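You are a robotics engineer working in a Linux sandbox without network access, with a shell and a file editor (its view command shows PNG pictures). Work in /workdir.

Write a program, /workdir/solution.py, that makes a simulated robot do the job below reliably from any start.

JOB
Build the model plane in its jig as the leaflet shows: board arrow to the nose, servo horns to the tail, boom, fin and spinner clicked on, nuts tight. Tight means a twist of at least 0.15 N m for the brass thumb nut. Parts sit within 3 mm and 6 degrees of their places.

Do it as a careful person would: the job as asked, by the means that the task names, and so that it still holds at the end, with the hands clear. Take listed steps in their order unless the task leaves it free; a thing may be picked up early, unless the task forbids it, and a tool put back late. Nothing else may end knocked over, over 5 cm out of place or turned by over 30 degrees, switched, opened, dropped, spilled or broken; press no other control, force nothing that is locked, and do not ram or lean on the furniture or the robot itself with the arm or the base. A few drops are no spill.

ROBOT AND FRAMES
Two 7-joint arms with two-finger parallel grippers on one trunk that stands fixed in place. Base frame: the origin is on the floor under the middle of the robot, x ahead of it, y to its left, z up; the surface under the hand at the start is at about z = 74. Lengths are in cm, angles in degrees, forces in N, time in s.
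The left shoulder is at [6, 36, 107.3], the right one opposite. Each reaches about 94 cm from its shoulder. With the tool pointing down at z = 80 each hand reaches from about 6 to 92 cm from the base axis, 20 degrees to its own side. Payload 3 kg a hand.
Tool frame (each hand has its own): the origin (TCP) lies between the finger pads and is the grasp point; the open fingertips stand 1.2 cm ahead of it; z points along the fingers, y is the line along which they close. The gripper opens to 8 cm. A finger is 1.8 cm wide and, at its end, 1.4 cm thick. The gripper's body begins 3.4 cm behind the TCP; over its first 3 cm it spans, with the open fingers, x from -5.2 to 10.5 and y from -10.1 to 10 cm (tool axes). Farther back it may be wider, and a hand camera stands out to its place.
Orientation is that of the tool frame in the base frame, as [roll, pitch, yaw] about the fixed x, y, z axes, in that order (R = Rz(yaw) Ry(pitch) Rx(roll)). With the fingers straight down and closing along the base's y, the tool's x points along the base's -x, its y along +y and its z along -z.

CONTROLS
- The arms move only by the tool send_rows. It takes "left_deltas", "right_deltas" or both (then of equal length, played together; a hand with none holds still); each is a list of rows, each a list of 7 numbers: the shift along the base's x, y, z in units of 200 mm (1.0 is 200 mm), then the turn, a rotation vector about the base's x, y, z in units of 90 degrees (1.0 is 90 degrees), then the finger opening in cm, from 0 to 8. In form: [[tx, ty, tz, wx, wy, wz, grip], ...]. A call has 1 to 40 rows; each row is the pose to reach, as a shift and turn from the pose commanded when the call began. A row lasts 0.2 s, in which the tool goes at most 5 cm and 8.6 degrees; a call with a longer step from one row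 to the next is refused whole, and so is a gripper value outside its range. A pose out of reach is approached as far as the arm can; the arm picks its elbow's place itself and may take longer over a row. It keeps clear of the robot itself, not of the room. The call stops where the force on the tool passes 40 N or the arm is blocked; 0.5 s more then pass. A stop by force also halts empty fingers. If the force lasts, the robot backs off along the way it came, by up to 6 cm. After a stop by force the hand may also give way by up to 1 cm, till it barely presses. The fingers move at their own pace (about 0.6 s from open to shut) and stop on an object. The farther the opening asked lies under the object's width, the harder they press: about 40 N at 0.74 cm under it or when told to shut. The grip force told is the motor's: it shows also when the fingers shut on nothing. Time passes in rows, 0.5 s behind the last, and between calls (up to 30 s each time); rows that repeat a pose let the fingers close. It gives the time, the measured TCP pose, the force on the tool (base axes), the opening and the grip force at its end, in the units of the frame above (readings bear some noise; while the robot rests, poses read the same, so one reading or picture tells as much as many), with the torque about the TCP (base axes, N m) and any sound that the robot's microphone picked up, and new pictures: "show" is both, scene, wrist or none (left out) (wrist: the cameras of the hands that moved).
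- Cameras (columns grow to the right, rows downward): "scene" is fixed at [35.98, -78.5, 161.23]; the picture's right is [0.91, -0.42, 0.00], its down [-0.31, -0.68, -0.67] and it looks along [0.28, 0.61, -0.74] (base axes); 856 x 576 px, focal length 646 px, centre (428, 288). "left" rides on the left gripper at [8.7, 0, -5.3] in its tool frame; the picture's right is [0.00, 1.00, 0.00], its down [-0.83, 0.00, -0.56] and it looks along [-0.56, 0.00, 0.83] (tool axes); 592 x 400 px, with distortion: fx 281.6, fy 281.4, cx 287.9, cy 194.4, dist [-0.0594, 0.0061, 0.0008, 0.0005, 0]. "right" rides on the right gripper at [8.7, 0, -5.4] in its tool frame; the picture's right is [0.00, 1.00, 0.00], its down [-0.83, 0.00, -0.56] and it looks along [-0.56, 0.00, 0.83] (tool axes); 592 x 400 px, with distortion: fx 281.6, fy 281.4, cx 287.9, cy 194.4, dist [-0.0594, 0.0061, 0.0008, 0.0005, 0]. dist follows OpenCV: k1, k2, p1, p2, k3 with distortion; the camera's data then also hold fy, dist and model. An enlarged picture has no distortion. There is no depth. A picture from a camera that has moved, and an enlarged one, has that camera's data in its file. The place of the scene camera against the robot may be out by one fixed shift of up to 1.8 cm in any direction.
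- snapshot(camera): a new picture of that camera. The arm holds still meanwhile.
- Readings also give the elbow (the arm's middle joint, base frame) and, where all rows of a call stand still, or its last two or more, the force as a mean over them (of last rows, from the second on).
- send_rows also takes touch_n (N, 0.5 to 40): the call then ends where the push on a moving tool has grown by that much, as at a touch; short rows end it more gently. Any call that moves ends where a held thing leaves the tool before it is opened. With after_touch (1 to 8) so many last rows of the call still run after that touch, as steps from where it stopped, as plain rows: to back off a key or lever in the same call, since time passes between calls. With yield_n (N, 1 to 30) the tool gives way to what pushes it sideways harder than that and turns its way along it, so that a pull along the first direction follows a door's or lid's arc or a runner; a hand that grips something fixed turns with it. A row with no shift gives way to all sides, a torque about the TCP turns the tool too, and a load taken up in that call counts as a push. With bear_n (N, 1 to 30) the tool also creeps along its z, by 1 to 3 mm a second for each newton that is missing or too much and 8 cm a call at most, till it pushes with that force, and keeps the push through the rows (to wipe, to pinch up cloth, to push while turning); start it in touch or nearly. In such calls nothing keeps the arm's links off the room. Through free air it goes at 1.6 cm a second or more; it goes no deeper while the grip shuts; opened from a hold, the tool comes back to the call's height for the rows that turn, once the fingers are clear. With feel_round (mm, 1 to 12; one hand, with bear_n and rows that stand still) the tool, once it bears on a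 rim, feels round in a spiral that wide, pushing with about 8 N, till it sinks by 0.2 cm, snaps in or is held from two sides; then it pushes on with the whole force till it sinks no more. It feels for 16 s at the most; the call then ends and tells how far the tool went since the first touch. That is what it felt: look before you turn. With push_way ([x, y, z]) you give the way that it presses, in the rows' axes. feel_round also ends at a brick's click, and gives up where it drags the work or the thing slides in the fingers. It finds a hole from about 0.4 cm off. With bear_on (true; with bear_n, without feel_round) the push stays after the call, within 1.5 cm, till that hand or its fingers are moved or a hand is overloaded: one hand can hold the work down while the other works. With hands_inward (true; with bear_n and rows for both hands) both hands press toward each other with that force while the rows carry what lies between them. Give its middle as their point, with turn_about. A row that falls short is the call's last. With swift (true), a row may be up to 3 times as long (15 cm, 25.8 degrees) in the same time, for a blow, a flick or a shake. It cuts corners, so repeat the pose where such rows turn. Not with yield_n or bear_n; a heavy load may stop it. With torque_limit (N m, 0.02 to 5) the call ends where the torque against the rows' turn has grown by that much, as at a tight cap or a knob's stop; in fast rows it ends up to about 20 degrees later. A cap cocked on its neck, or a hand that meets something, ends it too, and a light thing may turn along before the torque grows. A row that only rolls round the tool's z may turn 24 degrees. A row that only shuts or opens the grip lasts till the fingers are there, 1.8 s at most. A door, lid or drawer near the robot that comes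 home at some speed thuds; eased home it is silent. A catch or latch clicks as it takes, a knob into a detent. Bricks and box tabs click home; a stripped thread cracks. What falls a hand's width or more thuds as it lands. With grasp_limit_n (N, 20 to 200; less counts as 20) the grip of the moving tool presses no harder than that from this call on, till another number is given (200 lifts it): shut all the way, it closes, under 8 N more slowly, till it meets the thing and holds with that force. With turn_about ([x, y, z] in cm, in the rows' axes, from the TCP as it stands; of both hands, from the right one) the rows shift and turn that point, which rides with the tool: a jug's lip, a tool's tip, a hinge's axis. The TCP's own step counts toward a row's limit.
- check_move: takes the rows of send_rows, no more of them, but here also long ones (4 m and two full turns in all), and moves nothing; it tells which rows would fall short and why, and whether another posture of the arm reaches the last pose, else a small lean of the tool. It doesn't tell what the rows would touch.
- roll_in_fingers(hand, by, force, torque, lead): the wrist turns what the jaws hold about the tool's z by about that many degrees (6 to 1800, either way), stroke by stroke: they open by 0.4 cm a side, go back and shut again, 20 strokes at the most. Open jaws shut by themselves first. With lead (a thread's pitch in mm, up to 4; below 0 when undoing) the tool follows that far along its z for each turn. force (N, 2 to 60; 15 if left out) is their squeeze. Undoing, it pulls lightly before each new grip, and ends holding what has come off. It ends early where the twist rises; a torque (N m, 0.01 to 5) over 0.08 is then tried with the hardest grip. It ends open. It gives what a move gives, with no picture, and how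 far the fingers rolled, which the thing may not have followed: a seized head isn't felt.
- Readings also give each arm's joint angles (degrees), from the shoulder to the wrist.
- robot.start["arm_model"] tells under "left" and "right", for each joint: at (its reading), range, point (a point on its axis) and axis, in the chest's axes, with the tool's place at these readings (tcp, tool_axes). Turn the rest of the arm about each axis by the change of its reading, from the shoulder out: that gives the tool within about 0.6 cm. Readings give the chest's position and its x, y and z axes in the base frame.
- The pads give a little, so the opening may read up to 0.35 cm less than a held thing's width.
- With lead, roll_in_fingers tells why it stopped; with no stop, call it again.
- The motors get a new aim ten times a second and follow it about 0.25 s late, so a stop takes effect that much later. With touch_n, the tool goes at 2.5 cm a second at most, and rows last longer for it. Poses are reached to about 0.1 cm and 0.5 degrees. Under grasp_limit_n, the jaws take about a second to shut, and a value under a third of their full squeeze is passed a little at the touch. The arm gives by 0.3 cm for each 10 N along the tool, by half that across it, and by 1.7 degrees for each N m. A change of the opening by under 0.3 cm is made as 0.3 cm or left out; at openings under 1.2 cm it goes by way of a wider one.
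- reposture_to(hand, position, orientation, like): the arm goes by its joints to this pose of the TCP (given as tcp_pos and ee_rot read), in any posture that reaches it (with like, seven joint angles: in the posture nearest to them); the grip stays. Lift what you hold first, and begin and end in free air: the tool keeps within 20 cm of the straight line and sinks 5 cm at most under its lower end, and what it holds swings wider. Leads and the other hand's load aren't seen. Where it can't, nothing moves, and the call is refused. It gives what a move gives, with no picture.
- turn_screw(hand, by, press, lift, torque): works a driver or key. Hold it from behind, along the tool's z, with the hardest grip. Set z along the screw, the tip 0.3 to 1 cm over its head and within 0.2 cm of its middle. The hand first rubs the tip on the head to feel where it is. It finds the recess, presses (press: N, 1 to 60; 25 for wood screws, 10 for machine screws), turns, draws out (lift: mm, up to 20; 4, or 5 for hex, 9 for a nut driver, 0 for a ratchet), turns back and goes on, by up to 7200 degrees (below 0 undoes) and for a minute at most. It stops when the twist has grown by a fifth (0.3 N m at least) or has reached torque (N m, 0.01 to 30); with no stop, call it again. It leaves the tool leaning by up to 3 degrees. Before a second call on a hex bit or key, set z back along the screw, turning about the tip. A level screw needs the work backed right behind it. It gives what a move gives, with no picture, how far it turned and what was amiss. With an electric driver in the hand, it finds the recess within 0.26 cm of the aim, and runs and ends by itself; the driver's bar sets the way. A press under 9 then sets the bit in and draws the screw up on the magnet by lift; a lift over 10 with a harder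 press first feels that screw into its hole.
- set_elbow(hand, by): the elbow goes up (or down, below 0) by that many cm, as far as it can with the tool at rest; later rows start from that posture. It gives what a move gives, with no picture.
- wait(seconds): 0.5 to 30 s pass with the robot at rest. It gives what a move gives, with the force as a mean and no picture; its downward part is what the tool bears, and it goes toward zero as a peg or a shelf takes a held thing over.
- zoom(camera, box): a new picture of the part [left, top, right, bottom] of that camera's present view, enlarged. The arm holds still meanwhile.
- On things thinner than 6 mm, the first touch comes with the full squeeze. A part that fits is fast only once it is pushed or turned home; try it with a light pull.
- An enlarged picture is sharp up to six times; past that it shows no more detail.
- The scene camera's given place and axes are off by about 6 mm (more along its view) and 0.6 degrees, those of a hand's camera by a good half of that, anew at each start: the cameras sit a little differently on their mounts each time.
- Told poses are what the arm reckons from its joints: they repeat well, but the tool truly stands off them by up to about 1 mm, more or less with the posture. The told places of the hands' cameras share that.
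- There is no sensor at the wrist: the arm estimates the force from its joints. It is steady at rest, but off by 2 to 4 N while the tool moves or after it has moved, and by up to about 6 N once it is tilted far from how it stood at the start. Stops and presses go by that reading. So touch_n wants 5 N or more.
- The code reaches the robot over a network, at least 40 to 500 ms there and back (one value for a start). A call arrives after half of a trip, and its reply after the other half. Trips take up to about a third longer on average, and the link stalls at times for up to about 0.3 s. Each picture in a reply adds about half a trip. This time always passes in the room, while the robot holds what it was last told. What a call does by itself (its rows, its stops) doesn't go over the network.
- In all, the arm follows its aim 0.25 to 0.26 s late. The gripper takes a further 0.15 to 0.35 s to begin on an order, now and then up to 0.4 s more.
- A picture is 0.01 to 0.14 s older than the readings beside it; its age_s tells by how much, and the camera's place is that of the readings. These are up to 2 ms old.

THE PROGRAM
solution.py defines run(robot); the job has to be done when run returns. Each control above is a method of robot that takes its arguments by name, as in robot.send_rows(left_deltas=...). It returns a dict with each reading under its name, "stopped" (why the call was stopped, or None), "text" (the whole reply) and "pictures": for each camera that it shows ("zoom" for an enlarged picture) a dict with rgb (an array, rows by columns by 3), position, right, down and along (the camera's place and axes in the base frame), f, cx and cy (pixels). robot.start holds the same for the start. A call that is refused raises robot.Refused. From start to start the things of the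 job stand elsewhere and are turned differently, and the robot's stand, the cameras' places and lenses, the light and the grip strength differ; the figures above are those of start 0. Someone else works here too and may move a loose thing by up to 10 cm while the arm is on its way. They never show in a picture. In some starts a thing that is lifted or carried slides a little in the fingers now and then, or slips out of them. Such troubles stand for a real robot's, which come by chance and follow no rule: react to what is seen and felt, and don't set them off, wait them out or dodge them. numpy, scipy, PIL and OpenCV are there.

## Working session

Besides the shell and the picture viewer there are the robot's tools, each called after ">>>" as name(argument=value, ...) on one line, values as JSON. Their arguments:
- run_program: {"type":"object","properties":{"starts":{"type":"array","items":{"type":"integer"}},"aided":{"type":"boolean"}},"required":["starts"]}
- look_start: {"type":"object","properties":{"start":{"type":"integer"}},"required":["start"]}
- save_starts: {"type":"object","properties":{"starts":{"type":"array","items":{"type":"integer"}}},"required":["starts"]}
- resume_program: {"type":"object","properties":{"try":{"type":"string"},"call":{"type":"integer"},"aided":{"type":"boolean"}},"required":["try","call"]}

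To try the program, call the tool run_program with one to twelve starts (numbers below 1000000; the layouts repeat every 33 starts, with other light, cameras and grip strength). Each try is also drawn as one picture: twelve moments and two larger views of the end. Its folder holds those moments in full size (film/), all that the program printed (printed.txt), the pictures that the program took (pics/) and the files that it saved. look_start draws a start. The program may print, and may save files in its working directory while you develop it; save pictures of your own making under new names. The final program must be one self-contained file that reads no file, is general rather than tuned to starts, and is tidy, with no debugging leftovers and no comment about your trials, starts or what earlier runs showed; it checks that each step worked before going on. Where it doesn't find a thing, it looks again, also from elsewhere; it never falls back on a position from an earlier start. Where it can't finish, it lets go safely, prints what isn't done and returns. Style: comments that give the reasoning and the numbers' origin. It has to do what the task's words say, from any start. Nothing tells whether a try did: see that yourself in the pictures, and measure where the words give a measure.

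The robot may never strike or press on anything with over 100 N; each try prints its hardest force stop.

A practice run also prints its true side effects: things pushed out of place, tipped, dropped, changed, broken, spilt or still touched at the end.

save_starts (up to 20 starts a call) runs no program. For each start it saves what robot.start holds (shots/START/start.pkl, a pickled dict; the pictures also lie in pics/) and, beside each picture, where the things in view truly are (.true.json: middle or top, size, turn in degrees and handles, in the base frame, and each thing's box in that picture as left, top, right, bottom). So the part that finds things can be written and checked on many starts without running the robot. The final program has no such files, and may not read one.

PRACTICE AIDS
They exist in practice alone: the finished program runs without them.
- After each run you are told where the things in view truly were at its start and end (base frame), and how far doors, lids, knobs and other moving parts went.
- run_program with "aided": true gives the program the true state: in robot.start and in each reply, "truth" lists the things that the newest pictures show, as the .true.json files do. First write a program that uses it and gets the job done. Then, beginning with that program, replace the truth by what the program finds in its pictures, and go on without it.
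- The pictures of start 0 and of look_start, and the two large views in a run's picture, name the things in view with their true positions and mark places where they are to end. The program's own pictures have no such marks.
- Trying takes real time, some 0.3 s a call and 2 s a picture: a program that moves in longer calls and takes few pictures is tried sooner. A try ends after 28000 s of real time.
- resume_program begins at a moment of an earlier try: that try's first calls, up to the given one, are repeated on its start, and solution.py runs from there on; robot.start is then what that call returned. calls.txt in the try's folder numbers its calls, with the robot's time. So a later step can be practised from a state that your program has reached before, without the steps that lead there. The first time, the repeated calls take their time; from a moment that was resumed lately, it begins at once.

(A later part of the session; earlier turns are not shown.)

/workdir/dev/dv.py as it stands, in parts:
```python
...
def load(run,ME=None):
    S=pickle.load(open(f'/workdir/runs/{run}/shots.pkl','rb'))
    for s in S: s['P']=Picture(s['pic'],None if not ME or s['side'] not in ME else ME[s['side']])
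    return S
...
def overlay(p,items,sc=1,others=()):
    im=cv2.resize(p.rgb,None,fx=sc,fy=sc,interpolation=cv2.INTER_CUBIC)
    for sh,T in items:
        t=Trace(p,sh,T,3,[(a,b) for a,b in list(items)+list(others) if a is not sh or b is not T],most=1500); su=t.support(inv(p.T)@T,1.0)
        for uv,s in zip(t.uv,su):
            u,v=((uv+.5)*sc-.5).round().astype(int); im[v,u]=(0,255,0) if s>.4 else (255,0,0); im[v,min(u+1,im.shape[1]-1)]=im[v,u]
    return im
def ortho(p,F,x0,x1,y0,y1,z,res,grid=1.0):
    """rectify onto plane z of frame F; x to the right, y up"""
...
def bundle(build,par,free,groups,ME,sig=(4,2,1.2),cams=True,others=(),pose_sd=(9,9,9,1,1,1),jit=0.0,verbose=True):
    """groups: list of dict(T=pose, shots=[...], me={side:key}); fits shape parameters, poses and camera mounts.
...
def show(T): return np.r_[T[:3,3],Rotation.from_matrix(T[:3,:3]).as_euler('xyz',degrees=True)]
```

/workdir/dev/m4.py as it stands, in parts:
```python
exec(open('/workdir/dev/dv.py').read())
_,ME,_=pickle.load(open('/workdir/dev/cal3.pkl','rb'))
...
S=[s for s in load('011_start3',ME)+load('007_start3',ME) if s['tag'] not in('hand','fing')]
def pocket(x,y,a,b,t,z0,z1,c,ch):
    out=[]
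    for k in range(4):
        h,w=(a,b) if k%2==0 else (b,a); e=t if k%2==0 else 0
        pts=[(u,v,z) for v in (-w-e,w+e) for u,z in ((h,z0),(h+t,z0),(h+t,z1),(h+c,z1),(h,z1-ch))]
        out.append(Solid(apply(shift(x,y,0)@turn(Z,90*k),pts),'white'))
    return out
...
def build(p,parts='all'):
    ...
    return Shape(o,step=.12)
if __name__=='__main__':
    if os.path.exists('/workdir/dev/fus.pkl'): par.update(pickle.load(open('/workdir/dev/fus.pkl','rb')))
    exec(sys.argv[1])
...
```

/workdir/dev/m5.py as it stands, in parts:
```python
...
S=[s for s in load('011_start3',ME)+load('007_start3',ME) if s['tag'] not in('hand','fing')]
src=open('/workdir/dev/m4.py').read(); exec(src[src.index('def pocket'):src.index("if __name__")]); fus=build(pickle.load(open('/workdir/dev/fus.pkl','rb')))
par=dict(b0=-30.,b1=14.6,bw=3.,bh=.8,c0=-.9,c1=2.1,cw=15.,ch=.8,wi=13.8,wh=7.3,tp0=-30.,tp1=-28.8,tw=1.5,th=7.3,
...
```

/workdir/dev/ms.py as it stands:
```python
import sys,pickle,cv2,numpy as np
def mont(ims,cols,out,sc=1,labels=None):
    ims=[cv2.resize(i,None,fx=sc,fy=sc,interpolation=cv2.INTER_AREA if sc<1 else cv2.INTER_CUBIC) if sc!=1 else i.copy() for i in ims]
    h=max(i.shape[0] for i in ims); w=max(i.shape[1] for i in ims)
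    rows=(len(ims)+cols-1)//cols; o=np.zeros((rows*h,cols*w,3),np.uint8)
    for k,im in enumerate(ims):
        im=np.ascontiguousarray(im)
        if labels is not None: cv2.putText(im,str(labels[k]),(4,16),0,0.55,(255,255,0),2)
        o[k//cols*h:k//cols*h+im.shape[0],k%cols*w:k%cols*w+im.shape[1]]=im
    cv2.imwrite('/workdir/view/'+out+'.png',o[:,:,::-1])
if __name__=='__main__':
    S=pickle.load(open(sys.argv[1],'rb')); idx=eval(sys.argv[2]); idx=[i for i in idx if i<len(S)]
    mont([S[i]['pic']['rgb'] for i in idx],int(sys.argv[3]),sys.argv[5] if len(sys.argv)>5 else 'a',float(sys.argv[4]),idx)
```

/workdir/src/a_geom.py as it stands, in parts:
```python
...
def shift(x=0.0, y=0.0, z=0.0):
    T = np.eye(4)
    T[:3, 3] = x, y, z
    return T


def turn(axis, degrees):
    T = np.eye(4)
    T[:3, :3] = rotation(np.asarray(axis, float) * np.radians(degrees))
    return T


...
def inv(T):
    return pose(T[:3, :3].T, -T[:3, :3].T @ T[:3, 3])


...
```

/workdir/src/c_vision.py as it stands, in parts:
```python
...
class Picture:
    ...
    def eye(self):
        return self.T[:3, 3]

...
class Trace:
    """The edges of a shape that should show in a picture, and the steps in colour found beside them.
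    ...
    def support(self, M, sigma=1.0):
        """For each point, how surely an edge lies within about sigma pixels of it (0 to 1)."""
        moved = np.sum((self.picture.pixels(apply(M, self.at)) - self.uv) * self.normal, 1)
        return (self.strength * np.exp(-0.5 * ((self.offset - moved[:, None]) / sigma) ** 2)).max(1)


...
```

View /workdir/view/a.png

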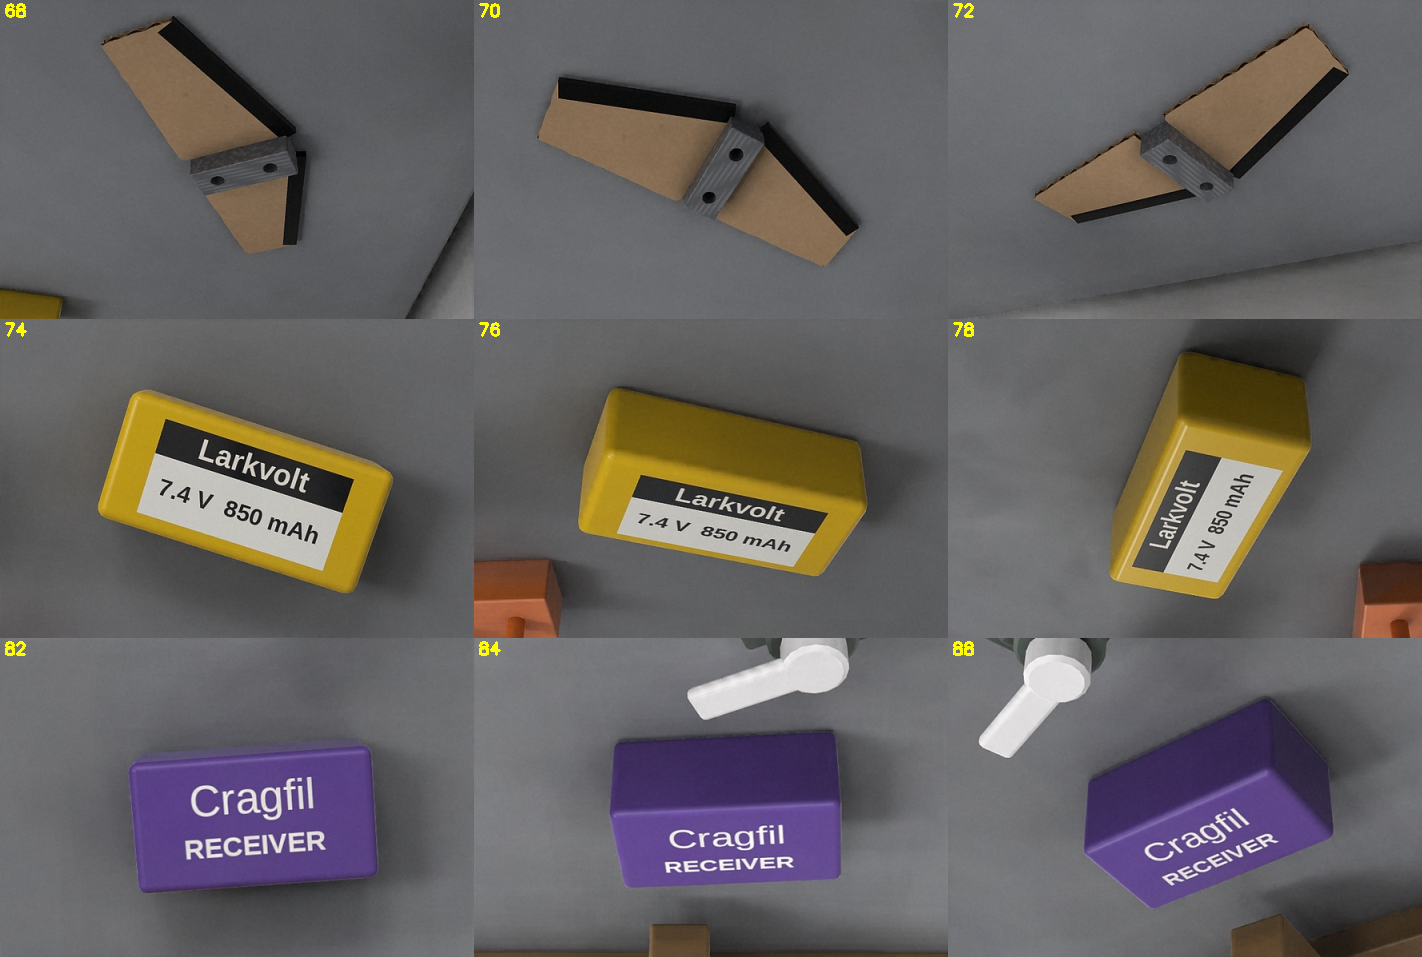

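View /workdir/view/b.png

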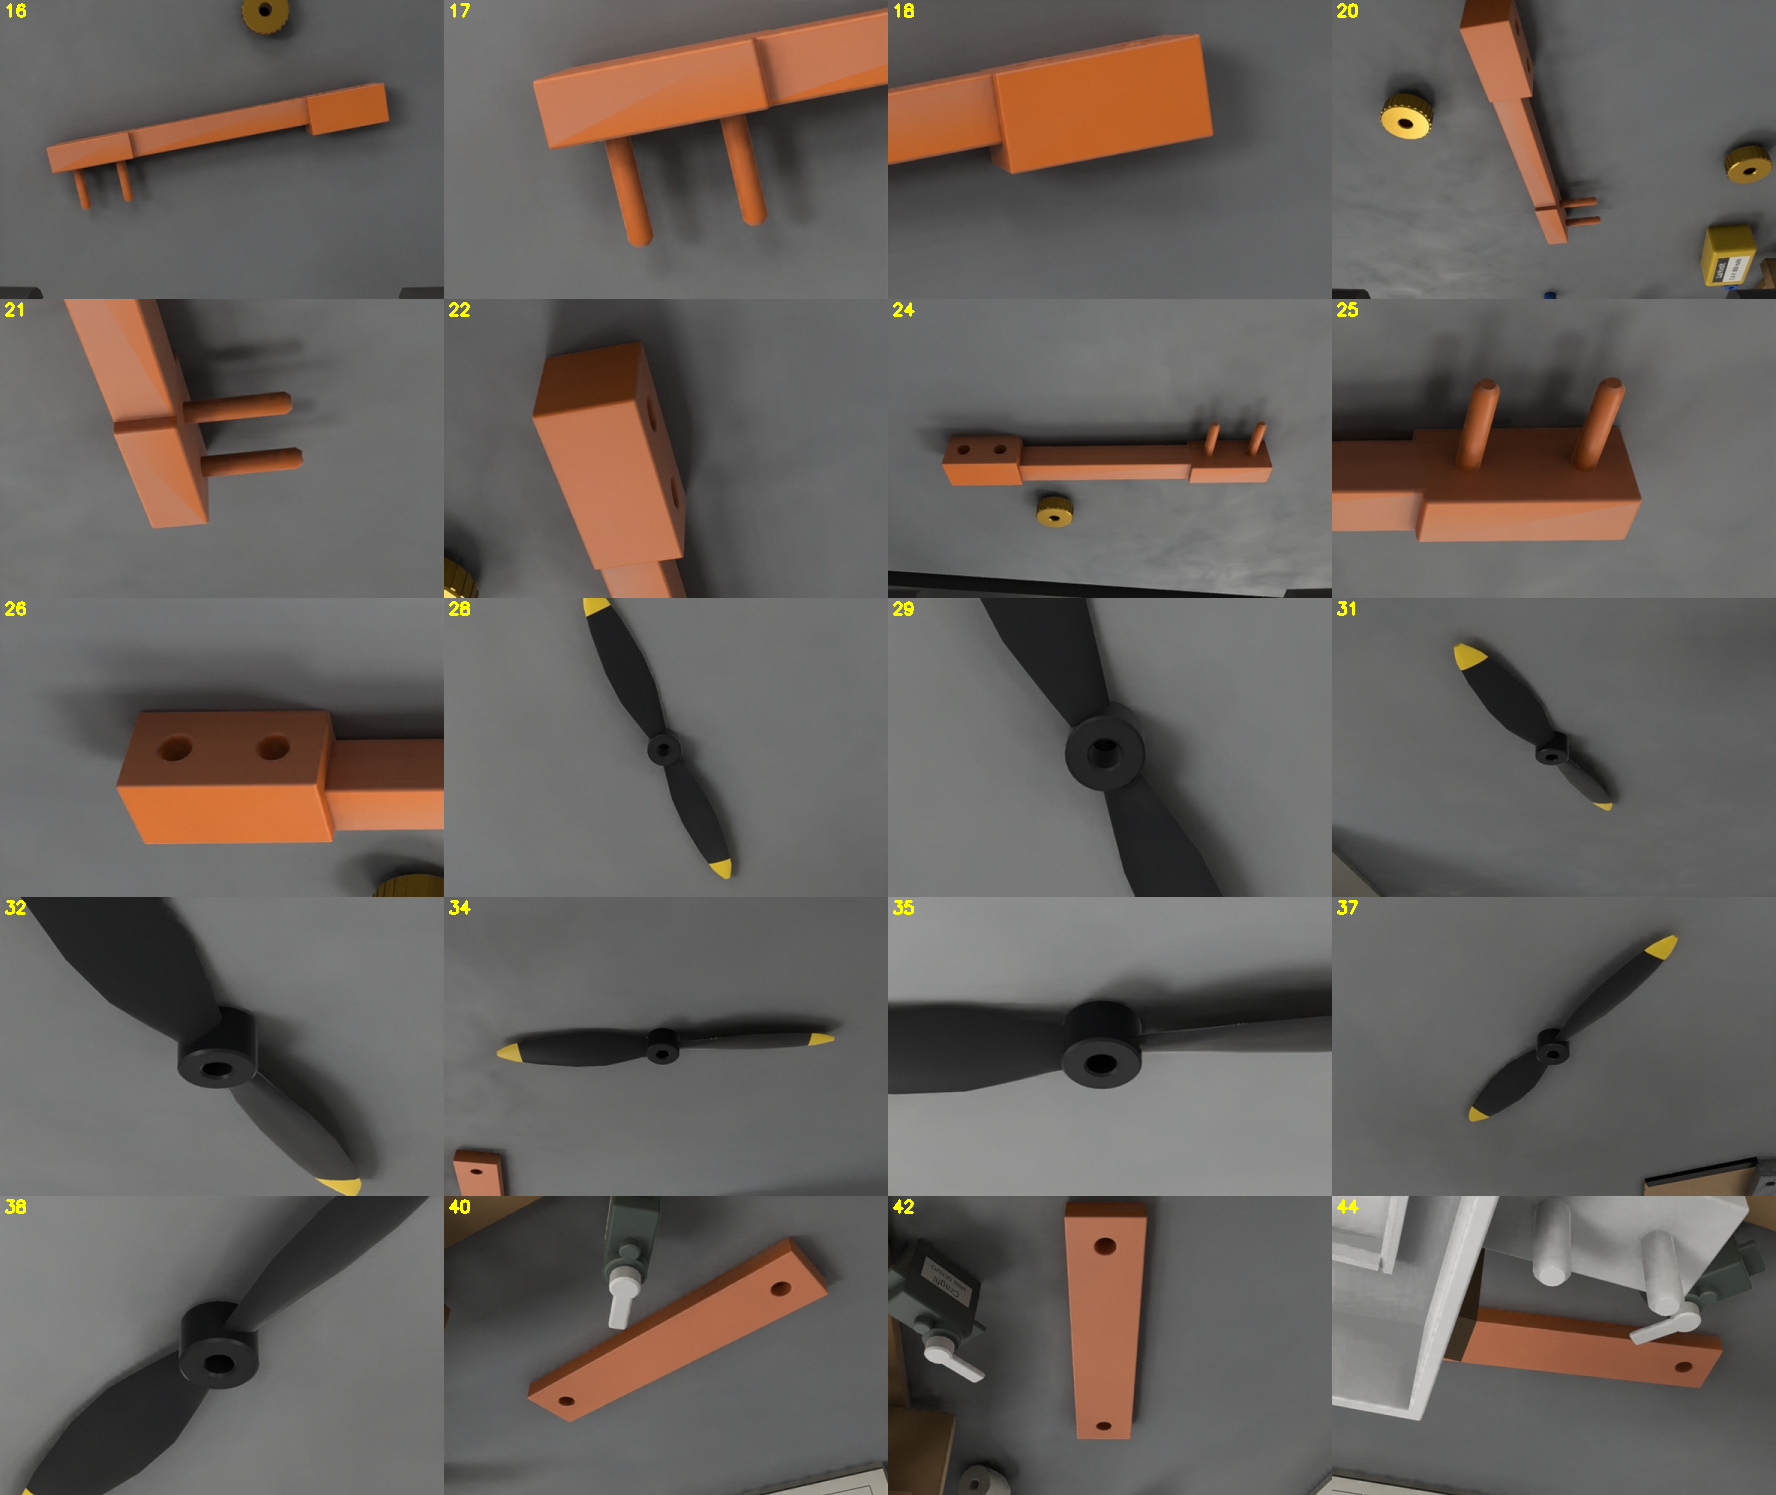

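```bash
cd /workdir && cat > dev/m6.py <<'EOF'
exec(open('/workdir/dev/dv.py').read())
src=open('/workdir/dev/m4.py').read(); exec(src[src.index('def pocket'):src.index("if __name__")]); fpar=pickle.load(open('/workdir/dev/fus.pkl','rb')); fus=build(fpar)
out={}
for run,tag,side,c in (('009_start11','nose','right',(67,-1)),('009_start10','fus','left',(63,5))):
    S=[s for s in load(run) if s['tag']==tag]
    W=[s for s in S if 'dist' in s['pic']]
    best=None
    for dx in np.arange(-4,4.1,.5):
        for dy in np.arange(-4,4.1,.5):
            T=shift(c[0]+dx,c[1]+dy,74)@turn(Z,-90); sc=0
            for s in W[:3]:
                t=Trace(s['P'],fus,T,8,most=100); sc+=t.support(inv(s['P'].T)@T,3).mean() if len(t.at) else 0
            if best is None or sc>best[0]: best=(sc,T)
    print(best[0],show(best[1]))
    ME={side:np.eye(4)}; g=dict(T=best[1],shots=W,me={side:side})
    bundle(lambda p:fus,{},[],[g],ME,sig=(8,6,4,3,2),pose_sd=(9,9,9,.01,.01,1))
    g['shots']=S
    bundle(lambda p:fus,{},[],[g],ME,sig=(4,3,2,1.2),pose_sd=(9,9,9,.01,.01,1))
    print(show(g['T']),show(ME[side])); out[run]=(g['T'],ME)
pickle.dump(out,open('/workdir/dev/cal1011.pkl','wb'))
import json,glob,collections
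sz=collections.defaultdict(set)
for f in glob.glob('/workdir/shots/*/pics/*true.json'):
    for t in json.load(open(f))['things']: sz[t['name']].add((tuple(t['size']),t['tilt']))
for k,v in sz.items(): print(k,v)
for run in out:
    S=load(run); seen={}
    for s in S:
        for t in s['truth'] if s.get('truth') else []: seen[(t['name'],tuple(t['centre']))]=(t['yaw'],t['tilt'],t['foot_top_z'])
    print(run); [print('  ',k,v) for k,v in seen.items()]
EOF
python3 dev/m6.py
```

```text
1.13306964932889 [ 63.  -5.  74.   0.   0. -90.]
sigma 8: rms 2.47 px, matched 0.70
sigma 6: rms 1.88 px, matched 0.66
sigma 4: rms 1.58 px, matched 0.57
sigma 3: rms 1.36 px, matched 0.51
sigma 2: rms 1.10 px, matched 0.41
{}
sigma 4: rms 1.76 px, matched 0.57
sigma 3: rms 1.50 px, matched 0.52
sigma 2: rms 1.25 px, matched 0.43
sigma 1.2: rms 0.92 px, matched 0.34
{}
[ 61.614  -5.28   73.41    0.07    0.497 -88.668] [-0.119 -0.558  0.254 -0.505  0.559 -0.807]
2.3331595417321487 [ 62.    1.5  74.    0.    0.  -90. ]
sigma 8: rms 1.39 px, matched 0.85
sigma 6: rms 1.11 px, matched 0.83
sigma 4: rms 0.98 px, matched 0.79
sigma 3: rms 0.91 px, matched 0.74
sigma 2: rms 0.72 px, matched 0.66
{}
sigma 4: rms 1.06 px, matched 0.80
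sigma 3: rms 0.88 px, matched 0.77
sigma 2: rms 0.71 px, matched 0.72
sigma 1.2: rms 0.56 px, matched 0.67
{}
[ 61.986   1.52   74.105   0.19    0.152 -90.044] [ 0.068  0.007  0.323 -0.085  0.134  0.021]
yellow battery {((6.2, 3.0, 2.2), 0)}
purple receiver {((2.2, 4.0, 1.8), 0)}
tail servo {((4.4, 1.3, 3.6), 0)}
blue spacer {((1.2, 1.2, 1.3), 0)}
controller board {((5.0, 5.0, 1.1), 0)}
cardboard tailplane {((5.2, 15.2, 1.2), 0)}
green-tipped wing {((8.8, 14.4, 3.0), 0)}
red-tipped wing {((8.8, 14.4, 3.0), 0)}
wing bridge {((2.6, 13.4, 0.8), 0)}
red motor {((3.8, 3.8, 5.5), 0)}
small propeller {((15.2, 1.7, 1.0), 0)}
tail boom {((17.8, 2.0, 3.8), 90), ((17.8, 2.0, 3.8), 0)}
cardboard fin {((5.2, 1.8, 8.0), 96)}
brass thumb nut {((2.4, 2.4, 1.3), 0)}
009_start11
   ('yellow battery', (63.7, 32.2, 75.1)) (72.0, 0, [74.0, 76.2])
   ('purple receiver', (53.1, 4.6, 74.9)) (4.0, 0, [74.0, 75.8])
   ('tail servo', (46.9, 6.1, 75.8)) (115.0, 0, [74.0, 77.6])
   ('tail servo', (43.9, 25.4, 75.8)) (-178.0, 0, [74.0, 77.6])
   ('blue spacer', (46.6, 13.7, 74.6)) (103.0, 0, [74.0, 75.3])
   ('blue spacer', (80.8, 5.0, 74.6)) (156.0, 0, [74.0, 75.3])
   ('blue spacer', (77.2, -0.1, 74.6)) (4.0, 0, [74.0, 75.3])
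   ('blue spacer', (45.5, -27.0, 74.6)) (-64.0, 0, [74.0, 75.3])
   ('controller board', (75.6, -18.3, 74.5)) (45.0, 0, [74.0, 75.1])
   ('cardboard tailplane', (49.8, 46.7, 74.6)) (111.0, 0, [74.0, 75.2])
   ('green-tipped wing', (45.6, -41.5, 75.5)) (-69.0, 0, [74.0, 77.0])
   ('red-tipped wing', (77.1, -36.9, 75.5)) (-16.0, 0, [74.0, 77.0])
   ('wing bridge', (91.0, 25.2, 74.4)) (0.0, 0, [74.0, 74.8])
   ('red motor', (40.7, -2.7, 76.7)) (160.0, 0, [74.0, 79.5])
   ('small propeller', (79.9, 18.2, 74.5)) (98.0, 0, [74.0, 75.0])
   ('tail boom', (69.6, 18.7, 75.9)) (-87.0, 0, [74.0, 77.8])
009_start10
   ('yellow battery', (53.4, 15.1, 75.1)) (100.0, 0, [74.0, 76.2])
   ('tail servo', (59.7, 41.9, 75.8)) (88.0, 0, [74.0, 77.6])
   ('tail servo', (66.9, 22.2, 75.8)) (139.0, 0, [74.0, 77.6])
   ('blue spacer', (55.6, 9.5, 74.6)) (-102.0, 0, [74.0, 75.3])
   ('blue spacer', (39.9, 4.8, 74.6)) (-90.0, 0, [74.0, 75.3])
   ('blue spacer', (56.9, 35.2, 74.6)) (141.0, 0, [74.0, 75.3])
   ('blue spacer', (56.6, -16.4, 74.6)) (47.0, 0, [74.0, 75.3])
   ('controller board', (61.3, -23.3, 74.5)) (-173.0, 0, [74.0, 75.1])
   ('cardboard tailplane', (74.0, 58.7, 74.6)) (-115.0, 0, [74.0, 75.2])
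   ('green-tipped wing', (33.7, -6.5, 75.5)) (-153.0, 0, [74.0, 77.0])
   ('red-tipped wing', (75.7, -26.5, 75.5)) (-142.0, 0, [74.0, 77.0])
   ('wing bridge', (73.2, 19.7, 74.4)) (-170.0, 0, [74.0, 74.8])
   ('red motor', (51.3, -14.4, 76.7)) (-30.0, 0, [74.0, 79.5])
   ('small propeller', (79.0, 40.1, 74.5)) (24.0, 0, [74.0, 75.0])
   ('tail boom', (39.9, 27.8, 75.0)) (101.0, 90, [74.0, 76.0])
   ('cardboard fin', (58.3, -33.8, 74.6)) (-77.0, 96, [73.3, 75.9])
   ('purple receiver', (65.8, 48.4, 74.9)) (-114.0, 0, [74.0, 75.8])
```

```bash
cd /workdir && sed -i "s/'right',(67,-1))/'right',(63,-5))/" dev/m6.py && sed -i '/^import json,glob/,$d' dev/m6.py && cat >> dev/m6.py <<'EOF'
S=load('009_start11',out['009_start11'][1]); mont([overlay(S[i]['P'],[(fus,out['009_start11'][0])]) for i in (0,3,6,9)],2,'a')
EOF
python3 dev/m6.py
```

```text
2.4199746033470126 [ 62.   -8.5  74.    0.    0.  -90. ]
sigma 8: rms 1.45 px, matched 0.84
sigma 6: rms 1.16 px, matched 0.82
sigma 4: rms 0.98 px, matched 0.78
sigma 3: rms 0.89 px, matched 0.74
sigma 2: rms 0.76 px, matched 0.67
{}
sigma 4: rms 1.09 px, matched 0.79
sigma 3: rms 0.97 px, matched 0.76
sigma 2: rms 0.85 px, matched 0.71
sigma 1.2: rms 0.70 px, matched 0.64
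{}
[ 62.031  -8.62   73.985   0.189   0.224 -89.522] [-0.205 -0.015 -0.184 -0.228  0.095 -0.204]
2.3331595417321487 [ 62.    1.5  74.    0.    0.  -90. ]
sigma 8: rms 1.39 px, matched 0.85
sigma 6: rms 1.11 px, matched 0.83
sigma 4: rms 0.98 px, matched 0.79
sigma 3: rms 0.91 px, matched 0.74
sigma 2: rms 0.72 px, matched 0.66
{}
sigma 4: rms 1.06 px, matched 0.80
sigma 3: rms 0.88 px, matched 0.77
sigma 2: rms 0.71 px, matched 0.72
sigma 1.2: rms 0.56 px, matched 0.67
{}
[ 61.986   1.52   74.105   0.19    0.152 -90.044] [ 0.068  0.007  0.323 -0.085  0.134  0.021]
```

View /workdir/view/a.png

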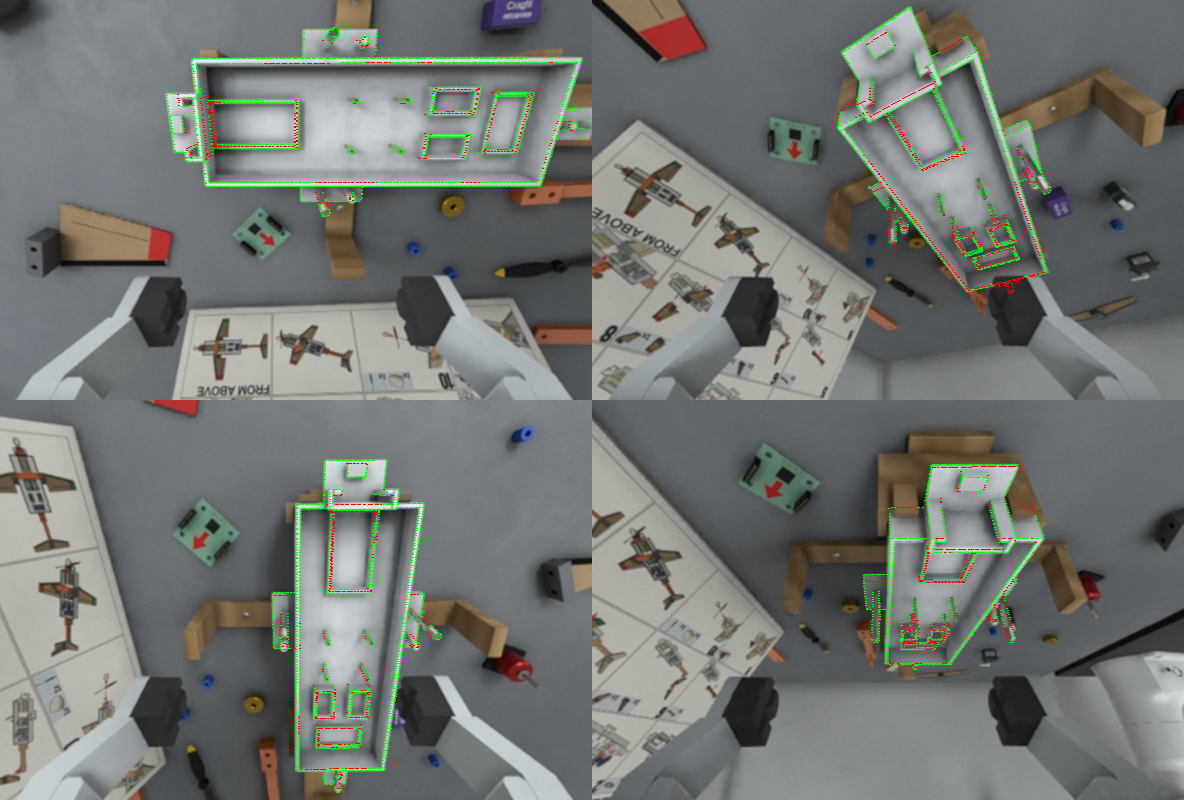

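```bash
cd /workdir && cat > dev/m7.py <<'EOF'
exec(open('/workdir/dev/dv.py').read())
C=pickle.load(open('/workdir/dev/cal1011.pkl','rb'))
S=load('009_start11',C['009_start11'][1]); S0=load('009_start10',C['009_start10'][1])
P=lambda x,y,a:shift(x,y,74)@turn(Z,a)
ims=[ortho(S[28]['P'],P(45.6,-41.5,-69),-8,8,-8,8,.4,.028),ortho(S[32]['P'],P(77.1,-36.9,-16),-8,8,-8,8,.4,.028),ortho(S[70]['P'],P(49.8,46.7,111),-8,8,-8,8,.4,.028),
ortho(S[38]['P'],P(75.6,-18.3,45),-3,3,-3,3,.16,.0105,.5),ortho(S0[28]['P'],P(79,40.1,24),-8,8,-8,8,.5,.028),ortho(S0[16]['P'],P(39.9,27.8,101),-9.5,9.5,-9.5,9.5,2,.0333)]
mont(ims,3,'a')
EOF
python3 dev/m7.py
```

```text
(no output)
```

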